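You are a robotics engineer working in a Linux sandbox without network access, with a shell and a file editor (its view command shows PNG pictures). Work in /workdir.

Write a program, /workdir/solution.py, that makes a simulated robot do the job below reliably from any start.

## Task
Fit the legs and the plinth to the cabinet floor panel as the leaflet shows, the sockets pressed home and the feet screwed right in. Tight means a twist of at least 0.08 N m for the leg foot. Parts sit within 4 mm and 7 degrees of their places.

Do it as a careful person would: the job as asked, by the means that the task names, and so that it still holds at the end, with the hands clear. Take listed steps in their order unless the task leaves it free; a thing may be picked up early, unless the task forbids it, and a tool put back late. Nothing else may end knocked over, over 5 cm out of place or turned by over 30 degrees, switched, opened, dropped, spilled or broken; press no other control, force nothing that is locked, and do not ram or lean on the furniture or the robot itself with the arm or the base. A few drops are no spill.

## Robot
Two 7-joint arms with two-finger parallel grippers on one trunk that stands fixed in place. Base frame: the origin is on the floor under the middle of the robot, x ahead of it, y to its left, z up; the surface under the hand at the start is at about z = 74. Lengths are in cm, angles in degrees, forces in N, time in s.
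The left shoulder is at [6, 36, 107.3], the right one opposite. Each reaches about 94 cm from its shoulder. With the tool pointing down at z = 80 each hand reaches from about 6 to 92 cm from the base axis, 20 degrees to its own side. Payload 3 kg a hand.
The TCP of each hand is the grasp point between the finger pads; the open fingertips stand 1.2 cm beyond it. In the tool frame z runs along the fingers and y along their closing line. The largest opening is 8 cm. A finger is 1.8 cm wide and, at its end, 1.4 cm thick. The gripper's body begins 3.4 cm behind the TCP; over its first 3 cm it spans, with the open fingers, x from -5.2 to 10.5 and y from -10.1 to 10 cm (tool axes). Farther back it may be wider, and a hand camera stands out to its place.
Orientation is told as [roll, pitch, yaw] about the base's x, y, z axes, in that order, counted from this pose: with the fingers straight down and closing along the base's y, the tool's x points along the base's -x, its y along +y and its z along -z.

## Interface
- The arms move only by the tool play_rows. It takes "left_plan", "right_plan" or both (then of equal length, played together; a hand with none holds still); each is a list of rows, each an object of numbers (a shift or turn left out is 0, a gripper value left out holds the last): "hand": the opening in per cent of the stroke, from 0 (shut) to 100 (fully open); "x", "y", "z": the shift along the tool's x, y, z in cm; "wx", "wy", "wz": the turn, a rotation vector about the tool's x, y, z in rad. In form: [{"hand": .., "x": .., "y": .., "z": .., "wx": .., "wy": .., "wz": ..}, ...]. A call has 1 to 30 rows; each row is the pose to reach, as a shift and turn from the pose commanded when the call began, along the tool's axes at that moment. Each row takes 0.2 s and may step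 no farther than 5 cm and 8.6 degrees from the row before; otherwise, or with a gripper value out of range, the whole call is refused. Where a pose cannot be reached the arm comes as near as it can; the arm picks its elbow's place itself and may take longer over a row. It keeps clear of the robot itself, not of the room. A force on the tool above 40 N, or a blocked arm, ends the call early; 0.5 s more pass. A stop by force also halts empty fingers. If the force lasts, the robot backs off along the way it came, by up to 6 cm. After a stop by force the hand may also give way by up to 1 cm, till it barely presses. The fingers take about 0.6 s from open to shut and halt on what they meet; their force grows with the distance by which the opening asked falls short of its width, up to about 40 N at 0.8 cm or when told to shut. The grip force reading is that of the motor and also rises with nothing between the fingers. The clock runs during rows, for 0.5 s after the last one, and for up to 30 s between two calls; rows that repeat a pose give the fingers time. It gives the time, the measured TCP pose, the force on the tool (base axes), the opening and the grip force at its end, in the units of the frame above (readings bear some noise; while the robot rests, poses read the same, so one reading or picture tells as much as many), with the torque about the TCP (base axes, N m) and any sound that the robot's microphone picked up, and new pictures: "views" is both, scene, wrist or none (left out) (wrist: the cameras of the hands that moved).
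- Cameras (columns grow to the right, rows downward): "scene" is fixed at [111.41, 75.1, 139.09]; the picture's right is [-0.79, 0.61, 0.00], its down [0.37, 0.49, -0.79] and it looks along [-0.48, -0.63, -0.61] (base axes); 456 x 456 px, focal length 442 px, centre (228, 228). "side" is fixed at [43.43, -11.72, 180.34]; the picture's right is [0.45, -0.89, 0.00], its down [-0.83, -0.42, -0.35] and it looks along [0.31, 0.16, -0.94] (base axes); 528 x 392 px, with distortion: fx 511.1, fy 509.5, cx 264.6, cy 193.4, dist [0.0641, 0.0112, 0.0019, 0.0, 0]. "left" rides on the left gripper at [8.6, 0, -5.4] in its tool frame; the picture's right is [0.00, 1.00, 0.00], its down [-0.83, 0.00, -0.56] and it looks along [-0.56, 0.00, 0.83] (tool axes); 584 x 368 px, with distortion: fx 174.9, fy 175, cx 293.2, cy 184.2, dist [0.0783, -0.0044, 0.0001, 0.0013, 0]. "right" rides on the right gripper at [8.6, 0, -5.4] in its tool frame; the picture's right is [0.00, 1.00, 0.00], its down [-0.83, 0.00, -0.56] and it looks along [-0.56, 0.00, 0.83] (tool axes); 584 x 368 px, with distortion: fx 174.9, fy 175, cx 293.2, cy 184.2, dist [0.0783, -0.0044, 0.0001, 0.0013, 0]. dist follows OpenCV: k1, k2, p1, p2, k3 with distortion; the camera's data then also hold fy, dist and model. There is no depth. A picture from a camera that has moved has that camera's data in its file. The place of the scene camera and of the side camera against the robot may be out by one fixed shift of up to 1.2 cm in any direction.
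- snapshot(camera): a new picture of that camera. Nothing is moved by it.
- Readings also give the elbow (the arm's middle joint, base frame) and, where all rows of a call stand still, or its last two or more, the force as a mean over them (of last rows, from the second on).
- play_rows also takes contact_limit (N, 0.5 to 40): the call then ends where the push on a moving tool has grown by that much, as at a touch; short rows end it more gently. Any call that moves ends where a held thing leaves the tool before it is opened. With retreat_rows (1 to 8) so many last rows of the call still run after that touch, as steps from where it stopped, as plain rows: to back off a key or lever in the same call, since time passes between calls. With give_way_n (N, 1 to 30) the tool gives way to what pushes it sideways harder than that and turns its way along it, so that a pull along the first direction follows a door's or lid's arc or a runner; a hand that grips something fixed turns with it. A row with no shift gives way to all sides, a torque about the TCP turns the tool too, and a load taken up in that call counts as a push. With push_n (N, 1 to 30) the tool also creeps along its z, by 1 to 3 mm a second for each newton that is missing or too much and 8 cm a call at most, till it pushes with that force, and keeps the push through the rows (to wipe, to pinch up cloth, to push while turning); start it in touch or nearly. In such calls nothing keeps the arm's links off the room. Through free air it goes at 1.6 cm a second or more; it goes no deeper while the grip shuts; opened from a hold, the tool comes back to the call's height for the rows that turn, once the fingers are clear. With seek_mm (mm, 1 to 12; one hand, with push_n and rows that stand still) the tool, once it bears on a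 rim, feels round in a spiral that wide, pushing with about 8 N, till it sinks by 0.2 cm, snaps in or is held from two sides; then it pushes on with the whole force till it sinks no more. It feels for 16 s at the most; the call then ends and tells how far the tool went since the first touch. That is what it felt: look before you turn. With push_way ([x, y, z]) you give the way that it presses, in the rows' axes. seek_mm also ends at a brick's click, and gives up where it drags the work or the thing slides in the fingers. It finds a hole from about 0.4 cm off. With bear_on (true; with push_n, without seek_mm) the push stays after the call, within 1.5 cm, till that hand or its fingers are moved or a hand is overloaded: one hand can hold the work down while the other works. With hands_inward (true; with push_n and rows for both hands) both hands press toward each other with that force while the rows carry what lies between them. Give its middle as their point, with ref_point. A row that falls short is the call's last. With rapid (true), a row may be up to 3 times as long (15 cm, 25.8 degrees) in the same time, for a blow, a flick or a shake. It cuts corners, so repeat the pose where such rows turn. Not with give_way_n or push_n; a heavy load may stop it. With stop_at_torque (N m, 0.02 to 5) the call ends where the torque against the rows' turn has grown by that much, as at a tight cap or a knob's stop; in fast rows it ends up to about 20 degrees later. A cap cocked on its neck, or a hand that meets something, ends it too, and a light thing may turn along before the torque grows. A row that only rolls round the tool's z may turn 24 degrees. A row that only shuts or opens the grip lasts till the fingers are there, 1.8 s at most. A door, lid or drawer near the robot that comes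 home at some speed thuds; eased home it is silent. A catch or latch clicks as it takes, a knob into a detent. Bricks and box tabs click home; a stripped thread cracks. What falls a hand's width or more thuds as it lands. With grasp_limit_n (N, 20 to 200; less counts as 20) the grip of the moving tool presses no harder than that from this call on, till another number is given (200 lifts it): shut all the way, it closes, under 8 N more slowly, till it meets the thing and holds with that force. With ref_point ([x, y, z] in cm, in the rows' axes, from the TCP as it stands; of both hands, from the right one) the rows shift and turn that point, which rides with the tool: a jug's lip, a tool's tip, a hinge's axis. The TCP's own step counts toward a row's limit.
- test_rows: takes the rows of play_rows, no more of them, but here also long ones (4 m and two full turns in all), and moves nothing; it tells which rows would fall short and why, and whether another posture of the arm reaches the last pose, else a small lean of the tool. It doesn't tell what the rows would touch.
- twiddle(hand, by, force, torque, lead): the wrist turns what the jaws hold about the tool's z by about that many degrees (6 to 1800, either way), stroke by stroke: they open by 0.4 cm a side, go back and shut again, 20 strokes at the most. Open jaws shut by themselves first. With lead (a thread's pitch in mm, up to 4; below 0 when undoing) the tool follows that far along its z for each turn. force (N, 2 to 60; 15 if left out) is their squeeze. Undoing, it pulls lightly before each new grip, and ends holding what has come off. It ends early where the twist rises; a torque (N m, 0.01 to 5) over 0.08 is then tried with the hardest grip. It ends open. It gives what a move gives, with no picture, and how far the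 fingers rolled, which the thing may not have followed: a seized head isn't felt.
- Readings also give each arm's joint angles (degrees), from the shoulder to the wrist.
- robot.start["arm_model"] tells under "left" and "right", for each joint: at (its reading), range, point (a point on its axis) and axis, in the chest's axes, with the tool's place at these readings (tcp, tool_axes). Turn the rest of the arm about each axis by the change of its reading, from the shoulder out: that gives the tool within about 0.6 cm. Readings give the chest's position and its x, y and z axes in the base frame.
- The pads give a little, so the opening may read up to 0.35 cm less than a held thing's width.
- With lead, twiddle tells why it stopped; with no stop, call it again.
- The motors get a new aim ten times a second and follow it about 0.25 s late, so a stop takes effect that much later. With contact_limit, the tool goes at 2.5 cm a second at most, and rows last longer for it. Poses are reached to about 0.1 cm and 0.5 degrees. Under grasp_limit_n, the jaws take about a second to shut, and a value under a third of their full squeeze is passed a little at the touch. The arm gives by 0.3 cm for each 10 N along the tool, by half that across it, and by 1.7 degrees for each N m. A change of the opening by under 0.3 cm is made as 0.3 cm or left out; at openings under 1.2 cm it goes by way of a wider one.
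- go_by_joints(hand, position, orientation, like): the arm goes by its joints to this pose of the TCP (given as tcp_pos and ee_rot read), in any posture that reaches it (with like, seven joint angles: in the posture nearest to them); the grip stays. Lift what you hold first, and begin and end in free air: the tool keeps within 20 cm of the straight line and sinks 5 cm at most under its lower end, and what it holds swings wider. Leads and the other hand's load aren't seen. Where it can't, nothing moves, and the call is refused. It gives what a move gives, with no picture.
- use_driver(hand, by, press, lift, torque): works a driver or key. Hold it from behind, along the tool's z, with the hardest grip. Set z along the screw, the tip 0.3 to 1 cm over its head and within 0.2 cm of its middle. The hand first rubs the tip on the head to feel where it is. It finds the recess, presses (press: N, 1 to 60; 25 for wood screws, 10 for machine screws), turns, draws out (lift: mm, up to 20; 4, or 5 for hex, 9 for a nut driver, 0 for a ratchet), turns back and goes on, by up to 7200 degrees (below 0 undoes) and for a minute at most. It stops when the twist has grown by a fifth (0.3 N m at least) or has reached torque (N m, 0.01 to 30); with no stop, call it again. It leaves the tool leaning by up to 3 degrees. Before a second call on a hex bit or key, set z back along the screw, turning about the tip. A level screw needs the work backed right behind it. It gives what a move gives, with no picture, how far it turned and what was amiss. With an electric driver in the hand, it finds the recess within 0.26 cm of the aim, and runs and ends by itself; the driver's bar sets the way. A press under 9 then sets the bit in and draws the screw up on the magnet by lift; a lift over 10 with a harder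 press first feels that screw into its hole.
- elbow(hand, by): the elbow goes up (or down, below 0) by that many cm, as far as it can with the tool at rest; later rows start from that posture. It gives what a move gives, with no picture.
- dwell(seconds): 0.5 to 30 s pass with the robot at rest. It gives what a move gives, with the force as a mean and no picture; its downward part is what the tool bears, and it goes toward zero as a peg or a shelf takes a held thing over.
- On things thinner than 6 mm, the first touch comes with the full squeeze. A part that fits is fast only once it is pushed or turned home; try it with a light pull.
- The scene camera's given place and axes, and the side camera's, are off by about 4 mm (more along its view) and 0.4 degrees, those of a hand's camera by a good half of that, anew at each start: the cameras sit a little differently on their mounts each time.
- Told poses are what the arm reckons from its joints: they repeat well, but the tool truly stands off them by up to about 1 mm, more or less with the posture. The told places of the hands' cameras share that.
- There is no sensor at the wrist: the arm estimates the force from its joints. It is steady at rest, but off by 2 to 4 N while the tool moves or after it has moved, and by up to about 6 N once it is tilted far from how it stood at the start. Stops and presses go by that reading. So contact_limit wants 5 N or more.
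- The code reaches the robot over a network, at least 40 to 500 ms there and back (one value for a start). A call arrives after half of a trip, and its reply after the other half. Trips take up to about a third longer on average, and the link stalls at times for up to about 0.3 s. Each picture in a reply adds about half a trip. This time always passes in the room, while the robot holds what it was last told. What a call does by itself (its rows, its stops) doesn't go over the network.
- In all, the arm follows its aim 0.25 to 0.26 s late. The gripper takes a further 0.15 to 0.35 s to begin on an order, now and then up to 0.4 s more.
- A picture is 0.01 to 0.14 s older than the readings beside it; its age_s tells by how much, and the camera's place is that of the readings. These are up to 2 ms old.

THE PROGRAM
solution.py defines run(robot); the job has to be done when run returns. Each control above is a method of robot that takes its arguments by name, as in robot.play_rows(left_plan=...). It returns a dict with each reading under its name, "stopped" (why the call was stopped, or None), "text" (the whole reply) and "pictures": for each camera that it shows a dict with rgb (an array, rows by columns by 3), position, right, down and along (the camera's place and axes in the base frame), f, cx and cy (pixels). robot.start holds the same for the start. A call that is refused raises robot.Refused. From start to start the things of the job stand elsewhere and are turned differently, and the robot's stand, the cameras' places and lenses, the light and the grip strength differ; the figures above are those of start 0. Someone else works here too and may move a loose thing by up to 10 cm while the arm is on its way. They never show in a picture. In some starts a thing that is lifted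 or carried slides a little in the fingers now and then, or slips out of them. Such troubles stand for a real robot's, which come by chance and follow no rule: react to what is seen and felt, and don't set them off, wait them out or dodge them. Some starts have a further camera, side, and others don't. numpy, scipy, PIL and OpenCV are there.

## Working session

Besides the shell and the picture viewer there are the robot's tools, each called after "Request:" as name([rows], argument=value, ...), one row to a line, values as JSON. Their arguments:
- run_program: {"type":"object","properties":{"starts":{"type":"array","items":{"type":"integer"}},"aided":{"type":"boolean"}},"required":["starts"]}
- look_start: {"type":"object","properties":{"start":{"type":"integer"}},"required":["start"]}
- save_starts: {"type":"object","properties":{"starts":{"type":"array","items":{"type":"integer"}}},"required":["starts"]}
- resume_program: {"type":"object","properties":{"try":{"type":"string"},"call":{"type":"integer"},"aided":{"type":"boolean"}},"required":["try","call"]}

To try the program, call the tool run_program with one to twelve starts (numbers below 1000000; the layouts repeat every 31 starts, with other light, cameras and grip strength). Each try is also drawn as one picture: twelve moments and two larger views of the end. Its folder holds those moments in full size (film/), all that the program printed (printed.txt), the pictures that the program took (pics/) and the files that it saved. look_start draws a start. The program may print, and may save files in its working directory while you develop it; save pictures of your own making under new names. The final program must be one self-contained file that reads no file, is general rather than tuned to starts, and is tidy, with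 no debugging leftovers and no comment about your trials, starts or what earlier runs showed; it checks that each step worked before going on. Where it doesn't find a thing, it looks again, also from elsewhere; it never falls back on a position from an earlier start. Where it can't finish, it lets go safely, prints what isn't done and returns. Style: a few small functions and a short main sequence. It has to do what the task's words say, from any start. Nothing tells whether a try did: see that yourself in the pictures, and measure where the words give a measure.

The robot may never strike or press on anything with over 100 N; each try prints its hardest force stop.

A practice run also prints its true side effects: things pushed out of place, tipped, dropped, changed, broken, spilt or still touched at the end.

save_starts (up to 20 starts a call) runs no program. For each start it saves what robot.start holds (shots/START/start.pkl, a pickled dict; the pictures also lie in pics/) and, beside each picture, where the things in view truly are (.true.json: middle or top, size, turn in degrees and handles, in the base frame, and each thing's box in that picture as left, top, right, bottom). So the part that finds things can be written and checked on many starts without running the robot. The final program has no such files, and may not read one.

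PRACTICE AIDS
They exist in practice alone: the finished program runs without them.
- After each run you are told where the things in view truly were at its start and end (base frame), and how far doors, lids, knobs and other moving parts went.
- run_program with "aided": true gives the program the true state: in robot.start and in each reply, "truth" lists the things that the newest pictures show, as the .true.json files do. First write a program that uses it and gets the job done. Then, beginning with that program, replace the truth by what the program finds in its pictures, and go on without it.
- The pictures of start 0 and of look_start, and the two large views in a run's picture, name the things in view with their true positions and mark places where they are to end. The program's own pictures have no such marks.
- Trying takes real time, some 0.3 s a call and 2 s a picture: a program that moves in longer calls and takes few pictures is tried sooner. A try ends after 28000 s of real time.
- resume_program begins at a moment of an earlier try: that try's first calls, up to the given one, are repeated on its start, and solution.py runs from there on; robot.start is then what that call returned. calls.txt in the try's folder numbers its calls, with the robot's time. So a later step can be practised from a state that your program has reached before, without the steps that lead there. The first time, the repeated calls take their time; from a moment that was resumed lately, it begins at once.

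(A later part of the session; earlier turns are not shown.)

```bash
cd /workdir && cat src/d_bench.py
```

```text
# ---------------------------------------------------------------- the bench

ROUNDS = ((72, 32, 105), (68, 24, 108), (76, 40, 104))  # where to look from: ahead, beside the panel, height


class Part:
    """A part: loose, with its pose in the base frame, or on a leg, with its pose on the panel."""

    def __init__(self, kind, pose, leg=None):
        self.kind, self.pose, self.leg = kind, pose, leg
        self.handled = False  # a hand has been at it since it was last seen
        self.done = False


class Bench:
    """The two arms and all that is known of the things before them."""
    MAP = Grid(0.3, [TRAY_TOP])

    def __init__(self, robot):
        self.arms = [Arm(robot, 'left'), Arm(robot, 'right')]
        self.panel = None
        self.parts = []
        self.ground = np.full(self.MAP.points.shape[:2], TRAY_TOP, np.float32)
        self.table = np.zeros(self.ground.shape, bool)  # where parts can lie

    def where(self, part):
        return part.pose if part.leg is None else self.panel @ part.pose

    def fitted(self, kind, leg):
        return next((part for part in self.parts if (part.kind, part.leg) == (kind, leg)), None)

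    def vacant(self, kind):
        return [leg for leg in KINDS[kind].legs if not self.fitted(kind, leg)]

    def loose(self, kind):
        """The loose parts of a kind; if some lie on the panel, where they are in the way, only those."""
        loose = [part for part in self.parts if (part.kind, part.leg) == (kind, None)]
        return [part for part in loose if over_panel(self.panel, part.pose[:3, 3])] or loose

    def things(self, *without):
        """Kind and pose of the parts that are not in a hand."""
        without += tuple(arm.load for arm in self.arms)
        return [(part.kind, self.where(part)) for part in self.parts if part not in without]

    def heights(self, margin, *without):
        """A map of the highest thing within a margin of each cell."""
        panel = [] if self.panel is None else [('panel', self.panel)]
        return self.MAP.heights(self.things(*without) + panel, margin, self.ground)

    def floor(self):
        """A map of the surfaces that parts can lie on; inf elsewhere."""
        return np.where(self.table, self.MAP.heights([('panel', self.panel)], 0, self.ground), np.inf)

    def clearance(self, heights, points):
        """How far the points stay above a map of heights."""
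        return (points[:, 2] - heights[self.MAP.cells(points)]).min()

    def free_spots(self, part):
        """Level places with room for a part, one about the panel and one before each arm."""
        floor, room = self.heights(0, part), 0
        for level in (TABLE, PANEL_TOP, TRAY_TOP)[:2 if part.kind == 'tube' else 3]:  # a tray's holes would tip a tube
            flat = np.pad((abs(floor - level) < 0.1) & self.table, 1)
            room += ndimage.distance_transform_edt(flat, self.MAP.size)[1:-1, 1:-1].clip(max=12)
        free = room > (7.5 if part.kind == 'tube' else 4.5)
        spots = np.c_[self.MAP.points[free][:, 0, :2], floor[free]]
        aims = [self.panel[:3, 3]] + [arm.shoulder + (58, 0, -30) for arm in self.arms]
        return [spots[(norm(spots - aim, axis=1) - 2 * room[free]).argmin()] for aim in aims if free.any()]

    def travel(self, arm, goal, width=None):
        """Take a hand and its load up, over all that is in the way, and down to the goal."""
        points, heights = hand_points(8), self.heights(1.5)
        if arm.load:
            points = np.vstack([points, place(arm.held, points_of(arm.load.kind))])
        way = arm.way(arm.pose, [goal], 1.5)
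        level = max(pose[2, 3] - self.clearance(heights, arm.bulk(pose, points)) for pose in way) + 3
        up, over = (arm.leant(raised(pose, max(level - pose[2, 3], 0))) for pose in (arm.pose, goal))
        if norm((goal - arm.pose)[:2, 3]) > 1 or angle_between(goal, arm.pose) > 3 or level < goal[2, 3]:
            arm.must_go(up, over, width=width)
        if level > goal[2, 3]:
            arm.must_go(goal, step=1.2, width=width)

    def park(self, arm):
        if norm(arm.pose - arm.rest) > 0.5:
            self.travel(arm, arm.rest, width=8)
            arm.unwind()

    def make_way(self, arm):
        """Get an arm ready for work, with the other one out of its way."""
        for other in self.arms:
            if other is not arm or arm.wound:
                self.park(other)

    def look_from(self, arm, at, yaw):
        """Take a picture from a place, or from as near to it as the arm gets."""
        pose = tool(at, yaw)
        while arm.slack(pose) < 1:
            pose = shifted(pose, unit(arm.shoulder - pose[:3, 3]) * (1, 1, 0))
        self.make_way(arm)
        rise = max(3 - self.clearance(self.heights(1.5), place(pose, hand_points(8))), 0)
        with contextlib.suppress(Upset):
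            self.travel(arm, arm.leant(raised(pose, rise)))
        return arm.look()

    def look_across(self, arm, pose):
        """A picture of a place of work with the hand turned by a quarter: one picture alone ranges poorly."""
        yaw = heading(pose @ FINGERS_DOWN) - np.copysign(90, arm.split(pose)[5])
        return self.look_from(arm, (*pose[:2, 3], SAFE_LEVEL + 2), yaw)

    def look_round(self, x, aside, height):
        """Pictures of the bench left and right of the panel, each from four sides."""
        return [self.look_from(arm, (x + ahead, self.panel[1, 3] + (aside + out) * arm.side, height), yaw * arm.side)
                for arm in self.arms for ahead, out, yaw in ((0, -13, 60), (0, 2, 0), (2, 14, -65), (8, 2, -175))]

    def look_closely(self, at):
        """Pictures of a spot from close by, from four sides."""
        arm = min(self.arms, key=lambda arm: norm(arm.shoulder - at))
        return [self.look_from(arm, at + 9 * UP, yaw * arm.side) for yaw in (90, 0, -90, -175)]

    def find_panel(self):
        """Find the bare panel, and set up both hand cameras on its holes. Gives the pictures."""
        left = self.arms[0]
        views = []
        for x, y in ((70, 14), (76, 0), (70, 30), (62, 10)):
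            views.append(self.look_from(left, (x, y, 106), 0))
            self.panel, score = spot_panel(views)
            if score > 0.75:
                break
        else:
            self.panel = None
            raise Upset('the panel was not found')
        for arm in self.arms:
            for x, y, z, yaw in ((-3, 2, 17, 70), (-3, 4, 20, 0), (-3, 7, 17, -75), (-6, 2, 17, -170)):
                views.append(self.look_from(arm, place(self.panel, np.array([x, y * arm.side, z])), yaw * arm.side))
        self.panel = spot_panel(views)[0]
        views += self.look_round(*ROUNDS[0])
        rough, self.panel = self.panel, None
        for x, y in ((0, 0), (0, 1.3), (0, -1.3), (1.3, 0), (-1.3, 0)):
            panel, quality = calibrate(views, shifted(rough, (x, y, 0)))
            if quality > 0.7:
                self.panel = panel
                return views
        raise Upset("the panel's holes were not made out")

    def follow_panel(self, views, hiding=()):
        """Refine the panel's pose by its holes and sockets; gives how well they were met."""
        def measure(panel, reach):
            standing = [(part.kind, panel @ part.pose) for part in self.parts if part.leg is not None]
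            return [edges(view, 'socket' if self.fitted('socket', leg) else 'holes', at, reach,
                          [other for other in standing if norm(other[1] - at) > 0.1] + list(hiding), ground=PANEL_TOP)
                    for view in views for leg in range(4) for at in [panel @ seat('socket', leg, 0)]]

        def swung(turn, x, y):
            start = self.panel @ frame((x, y, 0), turn) @ frame((-x, -y, 0))
            return fit(measure, start, (0.5, 0.5, 0.01, 0, 0, 2))
        panel, quality = swung(0, 0, 0)
        if quality < 0.75:  # work on a leg may have swung the panel round it
            other = max((swung(turn, *leg) for turn in (3, -3, 6, -6) for leg in LEGS), key=lambda found: found[1])
            panel, quality = other if other[1] > 0.83 else (panel, quality)
        if quality > 0.5:
            self.panel = panel
        return quality

    def refind_panel(self, arm, fewest=2):
        """Find the panel again after it has moved. Gives the pictures."""
        views = []
        for x, y, yaw in ((-2, 2, 0), (2, 6, -75), (4, 0, -170), (0, -4, 70)):
            views.append(self.look_from(arm, self.panel[:3, 3] + (x, y * arm.side, 28), yaw * arm.side))
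            panel, score = spot_panel(views)
            if len(views) >= fewest and score > 0.6:
                before, self.panel = self.panel, panel
                if self.follow_panel(views) > 0.6:
                    return views
                self.panel = before
        raise Upset('the panel was not found again')

    def sight(self, part, view, earlier):
        """Refine where a part stands; gives how far that is from where it was thought to be."""
        views = [view, *earlier]
        if part.leg is not None and self.follow_panel(views) < 0.4:
            raise Upset('the panel is not where it was')
        before = self.where(part)
        if part.leg is None:
            pose, quality = best_fit(views, part.kind, before, self.things(part), (1, 1, 0.02, 0.1, 0.1, 8))
        else:
            pose, quality = fit_part(views, part.kind, before, self.things(part), FIXED)
        if quality < 0.45 or part.kind == 'tube' and fit_part([view], 'tube', pose, self.things(part), FIXED)[1] < 0.5:
            raise Upset(f'a {part.kind} is not where it was')
        part.pose = pose if part.leg is None else inv(self.panel) @ pose
        return norm((pose - before)[:3, 3])

    def tube_top_offset(self, view, leg, hiding):
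        """How far the top of a fitted tube stands off the axis of its leg."""
        tube = self.fitted('tube', leg)
        if not tube:
            return np.zeros(3)
        pose, others = self.where(tube), self.things(tube) + hiding
        leaning, quality = fit(lambda at, reach: [edges(view, 'tube', at, reach, others)],
                               pose, (0.03, 0.03, 0.01, 1.5, 1.5, 0), reaches=(0.4, 0.4, 0.2, 0.2))
        return (place(leaning, 11.6 * UP) - place(pose, 11.6 * UP)) * (1, 1, 0) * (quality > 0.5)

    def sits(self, part, views):
        """How well the pictures show a part where it should be."""
        before = self.where(part)
        if part.kind == 'clip' and part.leg is not None:
            return fit_tab(views, before, self.things(part))[1]
        pose, quality = fit_part(views, part.kind, before, self.things(part), FIXED)
        return quality * (norm((pose - before)[:3, 3]) < 0.45)

    def inspect(self, arm, part):
        """See whether a part sits in its place on the panel, if need be from several sides."""
        view = arm.look()
        if self.follow_panel([view]) > 0.45 and self.sits(part, [view]) > 0.5:
            return True
        return self.sits(part, self.refind_panel(arm)) > 0.45

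    def still_there(self, part, views):
        """Whether a part is where it was. One that was seen fitted is, unless pictures see through its place."""
        if part.leg is None:
            return not part.handled and self.sits(part, views) > 0.55
        spot = middle(part.kind, self.where(part)) + UP * (part.kind == 'foot')
        if part.handled:
            return self.sits(part, views + self.look_closely(spot)) > 0.5
        return self.sits(part, views) > 0.4 or sum(view.bare(spot, self.panel) for view in views) < 2

    def clip_turn(self, clip):
        """How far a fitted clip has swung round on its tube."""
        views = self.look_closely(self.where(clip)[:3, 3] + 5 * UP)
        if self.follow_panel(views) < 0.4:
            raise Upset('the panel is not where it was')
        pose, quality = fit_tab(views, self.where(clip), self.things(clip))
        if quality < 0.4:
            raise Upset('a clip is not where it was')
        clip.pose = frame(clip.pose[:3, 3], heading(inv(self.panel) @ pose))
        return heading(clip.pose)

    def plinth_offset(self, arm, plinth):
        """How far the fitted plinth stands off the panel's middle, seen from behind with both ends in sight."""
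        views = [self.look_from(arm, place(self.panel, np.array([x, 0, 23])), heading(self.panel)) for x in (5, 9)]
        if self.follow_panel(views) < 0.6:
            raise Upset('the panel is not where it was')
        pose, quality = fit_part(views, 'plinth', self.where(plinth), self.things(plinth), (0.1, 1, 0.05, 0.1, 0.1, 1))
        if quality < 0.45:
            raise Upset('the plinth is not where it was')
        return (inv(self.panel) @ pose)[1, 3]

    def missing(self):
        return sum(len(spec.legs) for spec in KINDS.values()) - len(self.parts)

    def undone(self):
        """What is left to do, in words."""
        done = Counter(part.kind for part in self.parts if part.done)
        return ', '.join(f'{left} x {kind}' for kind, spec in KINDS.items() if (left := len(spec.legs) - done[kind]))

    def add(self, found):
        """List new parts. One that seems to stand nearly upright, a little off the surface, stands on it."""
        for kind, pose in found:
            level = self.floor()[self.MAP.cells(pose[None, :3, 3])][0]
            flat = pose[2, 2] > 0.975 and abs(pose[2, 3] - level) < 0.7
            self.parts.append(Part(kind, frame((*pose[:2, 3], level), heading(pose)) if flat else pose))

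    def search(self, views):
        """List the parts that are missing: many as they were laid out, the last two however they lie."""
        def find(pictures, stances, least=0.5):
            return find_parts(pictures, self.panel, self.floor(), stances, self.things(), least)
        if self.missing() > 2:
            self.add(find(views, LAID_OUT))
        if self.missing() in (1, 2):
            count = len(self.parts)
            self.add(find(views, LAID_OUT + FALLEN, 0.3))
            close = [view for part in self.parts[count:] for view in self.look_closely(middle(part.kind, part.pose))]
            del self.parts[count:]
            found = find(views + close, LAID_OUT + FALLEN, 0.4) if close else []
            self.add([(kind, any_way_round(views + close, kind, pose, self.things())) for kind, pose in found])

    def take_stock(self):
        """Find the panel and all parts, looking again from elsewhere for those that are missing."""
        if self.panel is None:
            views = self.find_panel()
        else:
            views = self.refind_panel(self.arms[0], 4) + self.look_round(*ROUNDS[0])
        self.map_ground(views)
        self.parts = [part for part in self.parts if self.still_there(part, views)]
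        for part in self.parts:
            part.handled = False
            if part.leg is not None and part.kind not in ('foot', 'plinth'):
                part.done = part.kind != 'clip' or part.done and not self.vacant('plinth')
        self.search(views)
        for place_to_look in ROUNDS[1:]:
            if self.missing():
                self.search(self.look_round(*place_to_look))

    def map_ground(self, views):
        """Map the table, the trays on it, and the slope of whatever stands behind them."""
        cells = self.MAP.points[..., 0, :]
        blue, low_blue = np.array([[view.sample(view.blue / (view.light + 0.4), at) for view in views]
                                   for at in (cells, cells + (TABLE - TRAY_TOP) * UP)])
        top = (low_blue > 0.13).any(0)
        seen_past = (blue > -0.1) & [view.bare(cells, self.panel) for view in views]
        trays = patches(((blue < -0.2).sum(0) > 2) & ~seen_past.any(0), rectangle_round)
        behind = ~top & ~trays & ~over_panel(self.panel, cells) & (cells[..., 0] > 85)
        slope = 1.8 * self.MAP.size * ndimage.binary_opening(behind, np.ones((15, 45))).cumsum(0)
        self.ground = np.float32(np.where(trays, TRAY_TOP, TABLE + slope))
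        self.table = patches(top, cv2.convexHull) & (trays | (slope == 0))
```

```bash
cd /workdir && cat src/b_vision.py
```

```text
# ---------------------------------------------------------------- seeing

class Camera:
    """What is learnt about a hand camera: how it sits on its mount, and its white."""

    def __init__(self):
        self.mount = np.eye(4)
        self.white = None


class View:
    """One picture of a hand camera, in balanced colours."""
    CLEAR_ROWS = 228  # the fingers stand below this row

    def __init__(self, picture, camera):
        self.camera = camera
        self.told = np.eye(4)
        self.told[:3] = np.transpose([picture[key] for key in ('right', 'down', 'along', 'position')])
        self.focus = np.array([picture['f'], picture.get('fy', picture['f'])])
        self.centre = np.array([picture['cx'], picture['cy']])
        self.lens = picture.get('dist', np.zeros(5))
        rgb = cv2.GaussianBlur(np.float32(picture['rgb']), (0, 0), 0.7)
        if camera.white is None:
            camera.white = white_of(rgb)
        self.rgb = rgb / camera.white / rgb.mean()
        self.light = self.rgb.mean(2)
        self.blue = self.rgb[..., 2] - self.rgb[..., 0]
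        self.cues = np.dstack([self.light, 2 * abs(self.blue)])  # all round is lighter or more coloured than a part

    @property
    def pose(self):
        return self.told @ self.camera.mount

    @property
    def eye(self):
        return self.pose[:3, 3]

    def project(self, points):
        x, y, z = np.moveaxis(place(inv(self.pose), points), -1, 0)
        x, y = np.clip([x, y] / np.maximum(z, 0.01), -2.2, 2.2)
        k1, k2, p1, p2, k3 = self.lens
        r = x * x + y * y
        bulge = 1 + r * (k1 + r * (k2 + r * k3)) + 2 * (p1 * y + p2 * x)
        return np.stack([x * bulge + p2 * r, y * bulge + p1 * r], -1) * self.focus + self.centre

    def sample(self, image, points, rows=CLEAR_ROWS):
        """The image's values at these points of the room; NaN where they are out of sight."""
        spots = np.float32(self.project(points)).reshape(-1, 2)
        sheet = np.resize(spots, (len(spots) // 256 + 1, 256, 2))
        values = cv2.remap(image[:rows], sheet, None, cv2.INTER_LINEAR, borderValue=(np.nan,) * 4)
        return values.reshape(-1, *image.shape[2:])[:len(spots)].reshape(points.shape[:-1] + image.shape[2:])

    def on_level(self, points, level):
        """Where the sight lines through the points meet a level."""
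        sight = points - self.eye
        return self.eye + sight * (level - self.eye[2]) / np.minimum(sight[..., 2:], -1e-3)

    def passes(self, target, point):
        """How near the sight line to the target comes to a point."""
        sight, offset = target - self.eye, point - self.eye
        return norm(offset - sight * np.clip(offset @ sight / (sight @ sight), 0, 1))

    def clear_of(self, things):
        """An image that is 0 where one of the things shows and 1 elsewhere."""
        image = np.ones_like(self.light)
        for points in (place(pose, solid.points) for kind, pose in things for solid in SHAPES[kind]):
            cv2.fillConvexPoly(image, cv2.convexHull(np.int32(self.project(points))), 0)
        return cv2.erode(image, None)

    def bare(self, points, panel):
        """Whether bare table, tray or panel shows at the points, so that nothing stands there."""
        blue, light = self.sample(self.blue, points), self.sample(self.light, points)
        board = self.sample(self.light, place(panel, np.mgrid[-14:15, -13:14, :1].T.reshape(-1, 3)))
        white = light > 0.8 * np.nanpercentile(np.append(board, [1] * 20), 75)
        white &= over_panel(panel, self.on_level(points, PANEL_TOP))
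        return (blue > 0.13 * (light + 0.4)) | (-blue > 0.21 * (light + 0.3)) | white


def white_of(rgb):
    """The colour cast of a picture, from its bright and nearly grey pixels."""
    pixels = rgb.reshape(-1, 3)
    pixels = pixels[pixels.max(1) < 245]
    pixels = pixels[pixels.min(1) > np.percentile(pixels.min(1), 75)]
    return np.float32(np.median(pixels / pixels.mean(1, keepdims=True), 0) / [1.02, 1.01, 0.97])


def edges(view, kind, pose, reach, others=(), rows=View.CLEAR_ROWS, ground=0):
    """Look for a shape's outline within reach (cm) of where the pose puts it.

    Gives, for each point of the outline in sight: the point, its outward normal, how far out
    the picture's edge lies, the size of a pixel there and the edge's strength.
    """
    eye = place(inv(pose), view.eye)
    points, normals, rims = map(np.concatenate, zip(*(solid.outline(eye) for solid in SHAPES[kind])))
    points, normals = place(pose, points), normals @ pose[:3, :3].T
    free = points[:, 2] > ground - 0.25
    for other, at in ((kind, pose), *others):
        if view.passes(pose[:3, 3], at[:3, 3]) > SIZES[kind] + SIZES[other]:
            continue
        back = inv(at)
        beside = place(back, points + normals * (0.08 if at is pose else 0.25))
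        for solid in SHAPES[other]:
            entry = solid.entry(place(back, view.eye), beside)
            clear = view.eye[2] + np.minimum(entry, 1e3) * (points[:, 2] - view.eye[2]) < ground
            free &= clear | rims & (at is pose or entry > 1)
    points, normals, rims = points[free], normals[free], rims[free]
    pixel = norm(points - view.eye, axis=1) / view.focus[0]
    span = np.maximum(reach, 1.5 * pixel)[:, None] * np.linspace(-1, 1, 15)
    line = points[:, None] + normals[:, None] * span[..., None]
    half = normals[:, None] * pixel[:, None, None] * 0.7
    outer, inner = view.sample(view.cues, np.array([line + half, line - half]), rows)
    rise = norm(np.where(rims[:, None, None] | (outer > inner), outer - inner, 0 * outer * inner), axis=-1)
    seen = ~np.isnan(rise).any(1)
    rise, span = rise[seen], span[seen]
    index = np.arange(len(rise))
    best = np.clip((rise * (1 - 0.3 * np.linspace(-1, 1, 15) ** 2)).argmax(1), 1, 13)
    before, peak, after = (rise[index, best + k] for k in (-1, 0, 1))
    between = np.clip((after - before) / np.maximum(4 * peak - 2 * before - 2 * after, 1e-6), -1, 1)
    offsets = span[index, best] + between * span[:, -1] / 7
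    return points[seen], normals[seen], offsets, pixel[seen], np.clip(peak / 0.1, 0, 1)


def slopes(points, normals, about):
    """How each outline point moves along its normal under a small shift and turn."""
    return np.hstack([normals, np.cross(points - about, normals)])


def trust(offsets, pixel, strength, reach):
    return strength / (1 + (offsets / np.maximum(reach / 3, pixel / 2)) ** 2) ** 2 / (2 * pixel) ** 2


def fit(measure, pose, freedom, pivot=None, reaches=(0.7, 0.7, 0.4, 0.4, 0.2, 0.2), fewest=25):
    """Move a pose till its outline lies on the pictures' edges.

    measure(pose, reach) lists edges; freedom tells how far the pose may be out along (cm) and
    about (degrees) the axes of the pivot. Gives the pose and the share of the outline that is met.
    """
    pivot = frame(pose[:3, 3]) if pivot is None else pivot
    spread = np.kron(np.eye(2), pivot[:3, :3]) * np.r_[freedom[:3], np.radians(freedom[3:])]
    moved = np.zeros(6)
    for reach in reaches:
        points, normals, offsets, pixel, strength = map(np.concatenate, zip(*measure(pose, reach)))
        slope = slopes(points, normals, pivot[:3, 3]) @ spread
        weighted = slope.T * trust(offsets, pixel, strength, reach)
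        step = np.linalg.solve(weighted @ slope + np.eye(6), weighted @ offsets - moved)
        moved += step
        pose = nudged(pose, spread @ step, pivot[:3, 3])
    met = strength * (abs(offsets - slope @ step) < 0.04 + 0.6 * pixel)
    return pose, met.sum() / max(len(met), fewest)


def calibrate(views, panel):
    """Find the panel's pose and how the cameras sit on their mounts from the panel's holes."""
    cameras = list({view.camera: None for view in views})
    for camera in cameras:
        camera.mount = np.eye(4)
    spread = np.r_[2, 2, 0.01, 0, 0, 0.1, np.tile([0.3, 0.3, 0.3, 0.007, 0.007, 0.007], len(cameras))]
    moved = np.zeros(len(spread))
    for reach in (1.4, 1.4, 1, 1, 0.7, 0.7, 0.5, 0.5, 0.3, 0.3, 0.2, 0.2):
        matrix, pull, met = np.eye(len(spread)), -moved, []
        for view, leg in itertools.product(views, LEGS):
            points, normals, offsets, pixel, strength = edges(view, 'holes', panel @ frame((*leg, 0)), reach)
            slope = np.zeros((len(points), len(spread)))
            slope[:, :6] = slopes(points, normals, panel[:3, 3])
            first = 6 + 6 * cameras.index(view.camera)
            slope[:, first:first + 6] = -slopes(points, normals, view.eye) @ np.kron(np.eye(2), view.pose[:3, :3])
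            weighted = (slope * spread).T * trust(offsets, pixel, strength, reach) * 4
            matrix, pull = matrix + weighted @ (slope * spread), pull + weighted @ offsets
            met += list(strength * (abs(offsets) < 0.04 + 0.6 * pixel))
        step = np.linalg.solve(matrix, pull)
        moved += step
        panel_step, *camera_steps = (spread * step).reshape(-1, 6)
        panel = nudged(panel, panel_step, panel[:3, 3])
        for camera, change in zip(cameras, camera_steps):
            camera.mount = camera.mount @ nudged(np.eye(4), change, np.zeros(3))
    return panel, sum(met) / max(len(met), 100)


class Grid:
    """Cells over the bench, at a list of levels."""
    LOW, HIGH = np.array([42.0, -55.0]), np.array([102.0, 70.0])

    def __init__(self, size, levels):
        self.size, self.levels = size, np.array(levels, float)
        xs, ys = (np.arange(low, high, size) for low, high in zip(self.LOW, self.HIGH))
        self.points = np.stack(np.meshgrid(xs, ys, self.levels, indexing='ij'), -1)

    def cells(self, points):
        """The indices of the cells under the points."""
        steps = np.round((points[:, :2] - self.LOW) / self.size).astype(int)
        return tuple(np.clip(steps, 0, np.subtract(self.points.shape[:2], 1)).T)

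    def mean(self, values, cells, marks):
        """For each cell (two indices) the mean of the values at the marks (dx, dy, z) around it."""
        steps = np.round(marks[:, :2] / self.size).astype(int)
        level = abs(marks[:, 2:] - self.levels).argmin(1)
        flat = (cells[:, :1] + steps[:, 0]) * values.shape[1] + cells[:, 1:] + steps[:, 1]
        return values.take(flat * values.shape[2] + level, mode='clip').mean(1)

    def heights(self, things, margin, ground=0):
        """A map of the highest of the things (kind and pose) within a margin of each cell."""
        heights = np.zeros(self.points.shape[:2], np.float32) + np.float32(ground)
        for corners in (place(pose, solid.corners) for kind, pose in things for solid in SHAPES[kind]):
            outline = cv2.convexHull(np.int32((corners[:, 1::-1] - self.LOW[::-1]) / self.size * 16))
            heights = np.maximum(heights, cv2.fillConvexPoly(0 * heights, outline, corners[:, 2].max(), shift=4))
        size = 2 * round(margin / self.size) + 1
        return cv2.dilate(heights, cv2.getStructuringElement(cv2.MORPH_ELLIPSE, (size, size)))


def rectangle_round(outline):
    return np.int32(cv2.boxPoints(cv2.minAreaRect(outline)).round())


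def patches(mask, shape_round):
    """The large patches of a map, each filled out to a convex shape."""
    found = np.uint8(ndimage.binary_opening(mask, np.ones((3, 3))))
    filled = 0 * found
    for outline in cv2.findContours(found, cv2.RETR_EXTERNAL, cv2.CHAIN_APPROX_SIMPLE)[0]:
        if cv2.contourArea(outline) > 200:
            cv2.fillConvexPoly(filled, shape_round(outline), 1)
    return filled > 0


def spot_panel(views):
    """Search the bench for a white board with a green far edge. Gives a rough pose and a score."""
    grid = Grid(0.4, [PANEL_TOP])
    white, green = np.zeros((2, *grid.points.shape[:3]))
    for view in views:
        red, mid, blue = np.moveaxis(view.rgb, 2, 0)
        plain = (view.rgb.min(2) > 1) & (abs(view.blue) < 0.15 * view.light)
        white = np.fmax(white, view.sample(np.float32(plain), grid.points))
        green = np.fmax(green, view.sample(np.clip((mid - np.maximum(red, blue)) * 8, 0, 1), grid.points))
    along = np.linspace(-0.9, 0.9, 12)

    def outline(margin):
        x, y = np.add(PANEL_HALF, margin)
        return [(-x, y * t, 0) for t in along] + [(x * t, side * y, 0) for t in along for side in (1, -1)]
    stripe = [(PANEL_HALF[0] - 0.4, PANEL_HALF[1] * t, 0) for t in along]
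    cells = np.argwhere(ndimage.uniform_filter(white[..., 0], 51) > 0.5)
    best = (np.eye(4), 0)
    for yaw in range(-40, 41) if len(cells) else ():
        inner, outer, edge = (place(frame(yaw=yaw), np.array(m)) for m in (outline(-0.5), outline(0.7), stripe))
        score = grid.mean(white, cells, inner) - grid.mean(white, cells, outer) + grid.mean(green, cells, edge)
        if score.max() / 2 > best[1]:
            best = frame(grid.points[(*cells[score.argmax()], 0)], yaw), score.max() / 2
    return best


def carve(views, panel, floor, known, grid):
    """1 in the cells where something new stands, 0 where a picture sees past to bare ground, else a half.

    floor is a map of the surfaces that parts can lie on, inf elsewhere. Only pictures count in
    which such a surface, and no known thing, lies in line with the cell.
    """
    filled, clear = np.zeros(grid.points.shape[:3], np.float32), [view.clear_of(known) for view in views]
    for row, points in zip(np.array_split(filled, 8), np.array_split(grid.points, 8)):
        points = points.reshape(-1, 3)
        left, sightings = np.flatnonzero(points[:, 2] > floor[grid.cells(points)]), np.zeros(len(points))
        for view, mask in zip(views, clear):
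            backed = floor[grid.cells(view.on_level(points[left], TABLE))] < np.inf
            sightings[left] += backed & (view.sample(mask, points[left]) > 0.9)
            left = left[~view.bare(points[left], panel)]
        row.flat[left] = np.where(sightings[left] > 1, 1, 0.5)
    return filled


def corners_of(kind, pose):
    return place(pose, np.vstack([solid.corners for solid in SHAPES[kind]]))


def points_of(kind):
    return np.vstack([solid.points for solid in SHAPES[kind]])


def middle(kind, pose):
    corners = corners_of(kind, np.eye(4))
    return place(pose, (corners.min(0) + corners.max(0)) / 2)


def resting(kind, ground, pitch=0, spin=0):
    """The pose of a part that rests on the ground, turned over so far, its middle over the origin."""
    pose = frame(pitch=pitch) @ frame(yaw=spin)
    return shifted(pose, [*-middle(kind, pose)[:2], ground - corners_of(kind, pose)[:, 2].min()])


def ground_under(kind, pose):
    """The level that hides what is below it of a part: pegs, spigots and studs stand in holes."""
    return min(pose[2, 3] + 2.1 * (kind in ('tube', 'foot')), TRAY_TOP) if pose[2, 2] > 0.99 else TABLE


# The ways a loose part can lie: its kind, its pose at heading 0, the headings that look different,
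# and how far it may be off that pose.
FIXED, LEVEL = (0.1, 0.1, 0.3, 0.1, 0.1, 2), (1, 1, 0.03, 0.3, 0.3, 15)
SWIVEL, UPRIGHT, ANYHOW = (0.08, 0.08, 0.1, 0.1, 0.1, 8), (1, 1, 1, 0.3, 0.3, 20), (1, 1, 1, 20, 20, 20)
LAID_OUT = [
    ('socket', frame(TRAY_TOP * UP), range(0, 180, 15), LEVEL),
    ('tube', frame((TRAY_TOP - 2.02) * UP), [0], LEVEL),
    ('foot', frame((TRAY_TOP - 2.02) * UP), [0], LEVEL),
    ('foot', resting('foot', TABLE, 55), range(0, 360, 20), LEVEL),
    ('clip', resting('clip', TRAY_TOP), range(0, 360, 15), LEVEL),
    ('plinth', frame(TRAY_TOP * UP), range(0, 180, 3), LEVEL),
]
FALLS = {  # how far a fallen part may have tipped over, and how it may be spun about its own axis
    'socket': ((5, 30, 55, 85, 115, 150, 175), (0, 45, 90, 135)),
    'tube': ((0, 20, 70, 90, 110), [0]),
    'foot': ((0, 30, 55, 90, 125, 150, 180), [0]),
    'clip': ((0, 30), (0, 90, 180, 270)),
    'plinth': ((), ()),
}
FALLEN = [(kind, resting(kind, ground, pitch, spin), range(0, 360, 10 if kind == 'tube' else 30),
           ANYHOW if pitch else UPRIGHT)
          for kind, ways in FALLS.items() for ground, pitch, spin in itertools.product((TABLE, 75.4, TRAY_TOP), *ways)]
LEVELS = [74.7, 75.3, 76.0, 76.7, 77.5, 78.5, 79.3, 80.2, 82.5, 85.2, 89]


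def stencil(kind, pose):
    """Points inside a part that lies so, and points of the free space round it."""
    span, gap = (17, 2.2) if kind == 'plinth' else (7.5, 0.5)
    flat = np.arange(-span, span, 0.3)
    points = np.stack(np.meshgrid(flat, flat, LEVELS, indexing='ij'), -1)
    own = place(inv(pose), points)
    inside = np.max([solid.depth(own) for solid in SHAPES[kind]], 0) > 0.05
    inside &= points[..., 2] > (78 if kind == 'plinth' else ground_under(kind, pose))  # a plinth mirrors the tray
    shaded = np.maximum.accumulate(inside[..., ::-1], 2)[..., ::-1]
    away = ndimage.distance_transform_edt(~shaded, (0.3, 0.3, 9))
    if kind == 'clip':
        inside &= norm(own[..., :2], axis=-1) > 1.6
    round_it = (away > gap) & (away < gap + 0.6) & inside.any((0, 1))
    return [marks[np.linspace(0, len(marks) - 1, 101).astype(int)] for marks in (points[inside], points[round_it])]


def guesses(filled, grid, stances, known):
    """Score, kind, pose and freedom where the filled cells look like a part, the best few of each stance."""
    low = filled[..., 3:7].mean(2)
    lumps = ndimage.uniform_filter(np.max([low, filled[..., 7], filled[..., :2].mean(2) / 2], 0), 11) > 0.1
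    cells = np.argwhere(lumps & (grid.heights(known, 0.9) == 0))
    for kind, stance, yaws, freedom in stances if len(cells) else ():
        inner, outer = stencil(kind, stance)
        scores = np.array([2 * grid.mean(filled, cells, place(frame(yaw=yaw), inner)) - 1
                           - grid.mean(filled, cells, place(frame(yaw=yaw), outer)) for yaw in yaws])
        for _ in range(7):
            turn, cell = np.unravel_index(scores.argmax(), scores.shape)
            if scores[turn, cell] < 0.2:
                break
            spot = frame([*grid.points[(*cells[cell], 0)][:2], 0], yaws[turn])
            yield scores[turn, cell], kind, spot @ stance, freedom
            scores[:, norm(cells - cells[cell], axis=1) * grid.size < 3] = 0


def nearest(views, point):
    """The nearest few pictures that show a point."""
    return sorted(views, key=lambda view: (np.isnan(view.sample(view.light, point)), norm(view.eye - point)))[:6]


def fit_part(views, kind, pose, others, freedom):
    """Refine a part's pose. Gives the pose and its quality."""
    centre = middle(kind, pose)
    views = nearest(views, centre)

    def measure(at, reach):
        return [edges(view, kind, at, reach, others, ground=ground_under(kind, at)) for view in views]
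    if kind == 'plinth' or freedom == ANYHOW:
        pose = fit(measure, pose, freedom, frame(centre), reaches=(1.5, 1.5, 1, 1))[0]
    if kind == 'plinth':
        pose = max((pose, pose @ frame(yaw=180)), key=lambda at: channel_shine(views, at))
    return fit(measure, pose, freedom, frame(centre))


def fit_tab(views, seated, others):
    """Find a clip on its tube, however it has swung round, by its tab: the ring hardly shows against the tube."""
    views, others = nearest(views, middle('clip', seated)), others + [('ring', seated)]

    def measure(at, reach):
        return [edges(view, 'tab', at, reach, others) for view in views]
    fits = [fit(measure, seated @ frame(yaw=yaw), SWIVEL) for yaw in range(-60, 61, 12)]
    return max(fits, key=lambda found: found[1])


def channel_shine(views, plinth):
    """How much brighter the plinth is where its metal channels should be than above them."""
    lips = np.array([(-1.7, side * y, z) for side in (1, -1) for y in (7.8, 9.8) for z in (2.7, 3.7)])
    shine = [view.sample(view.light, place(plinth, lips)) - view.sample(view.light, place(plinth, lips + (0.9, 0, 3.5)))
             for view in views if place(inv(plinth), view.eye)[0] < -6]
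    return np.nansum(shine) / (np.isfinite(shine).sum() + 1)


def plinth_top(view):
    """Two points on the middle line of a held plinth's top face, ranged by how wide that looks."""
    rights, downs = np.arange(0.05, 0.7, 0.002), np.linspace(-0.28, 0.22, 40)
    rays = np.stack(np.broadcast_arrays(rights, downs[:, None], 1), -1)
    widths = 0
    for side in (1, -1):
        cues = view.sample(view.cues, place(view.pose, rays * (side, 1, 1)), rows=330)
        rise = norm(ndimage.gaussian_filter1d(cues, 2, axis=1, order=1), axis=-1)
        peaks = (rise > 0.005 + 4 * np.median(rise[:, :30])) & (rise > np.roll(rise, -1, 1))
        widths += np.polyval(siegelslopes(rights[peaks.argmax(1)], downs), downs[[0, -1]])
    return place(view.pose, np.c_[(0, 0), downs[[0, -1]], (1, 1)] * 1.6 / widths[:, None])


def best_fit(views, kind, pose, others, freedom):
    """Fit a part and, while the fit is not good, try again with it turned or shifted."""
    yaws = {'socket': (13, -13, 26, -26, 60, -60), 'clip': range(15, 360, 15), 'plinth': ()}.get(kind, (13, -13))
    steps = [(0, 1.5, 0), (0, -1.5, 0)] if kind == 'plinth' else np.kron(np.eye(3)[:2], [[0.4], [-0.4]])
    best = fit_part(views, kind, pose, others, freedom)
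    for changes in ([frame(yaw=yaw) for yaw in yaws], [frame(step) for step in steps]):
        for start in [best[0] @ change for change in changes]:
            if 0.2 < best[1] < 0.85:
                other = fit_part(views, kind, start, others, freedom)
                best = other if other[1] > best[1] + 0.02 else best
    return best


def any_way_round(views, kind, pose, others):
    """Unless a part's pose fits well, fit it afresh from all the ways it could lie there."""
    own = frame(-middle(kind, np.eye(4)))
    starts = [frame(middle(kind, pose) + rise * UP, yaw, pitch) @ frame(yaw=spin) @ own
              for rise, yaw, pitch, spin in itertools.product((0, 0.9), range(0, 360, 30), *FALLS[kind])]
    quality = fit_part(views, kind, pose, others, FIXED)[1]
    fits = [fit_part(views, kind, start, others, ANYHOW) for start in starts if quality < 0.8]
    return max([(pose, quality + 0.05), *fits], key=lambda found: found[1])[0]


def find_parts(views, panel, floor, stances, known, least=0.5):
    """Find the parts, as kind and pose, that are lacking among the known ones."""
    grid = Grid(0.3, LEVELS)
    filled, found = carve(views, panel, floor, known, grid), []

    def lacking(kind):
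        return sum(other[0] == kind for other in known + found) < len(KINDS[kind].legs)

    def apart(kind, pose):
        return all(norm((middle(kind, pose) - middle(*other[:2]))[:2]) > 3 for other in known + found)
    for refine in (fit_part, best_fit):
        others = [thing[:2] for thing in known + found]
        likely = guesses(filled, grid, [stance for stance in stances if lacking(stance[0])], others)
        tried = [(score, kind, *refine(views, kind, pose, others, freedom), freedom)
                 for score, kind, pose, freedom in sorted(likely, key=lambda guess: -guess[0])[:40]]
        for _, kind, pose, quality, freedom in sorted(tried, key=lambda guess: -guess[3] - guess[0] / 2):
            if quality > least and lacking(kind) and apart(kind, pose):
                found.append((kind, pose, freedom))
    things = known + [thing[:2] for thing in found]
    return [(kind, best_fit(views, kind, pose, [other for other in things if other[1] is not pose], freedom)[0])
            for kind, pose, freedom in found]
```

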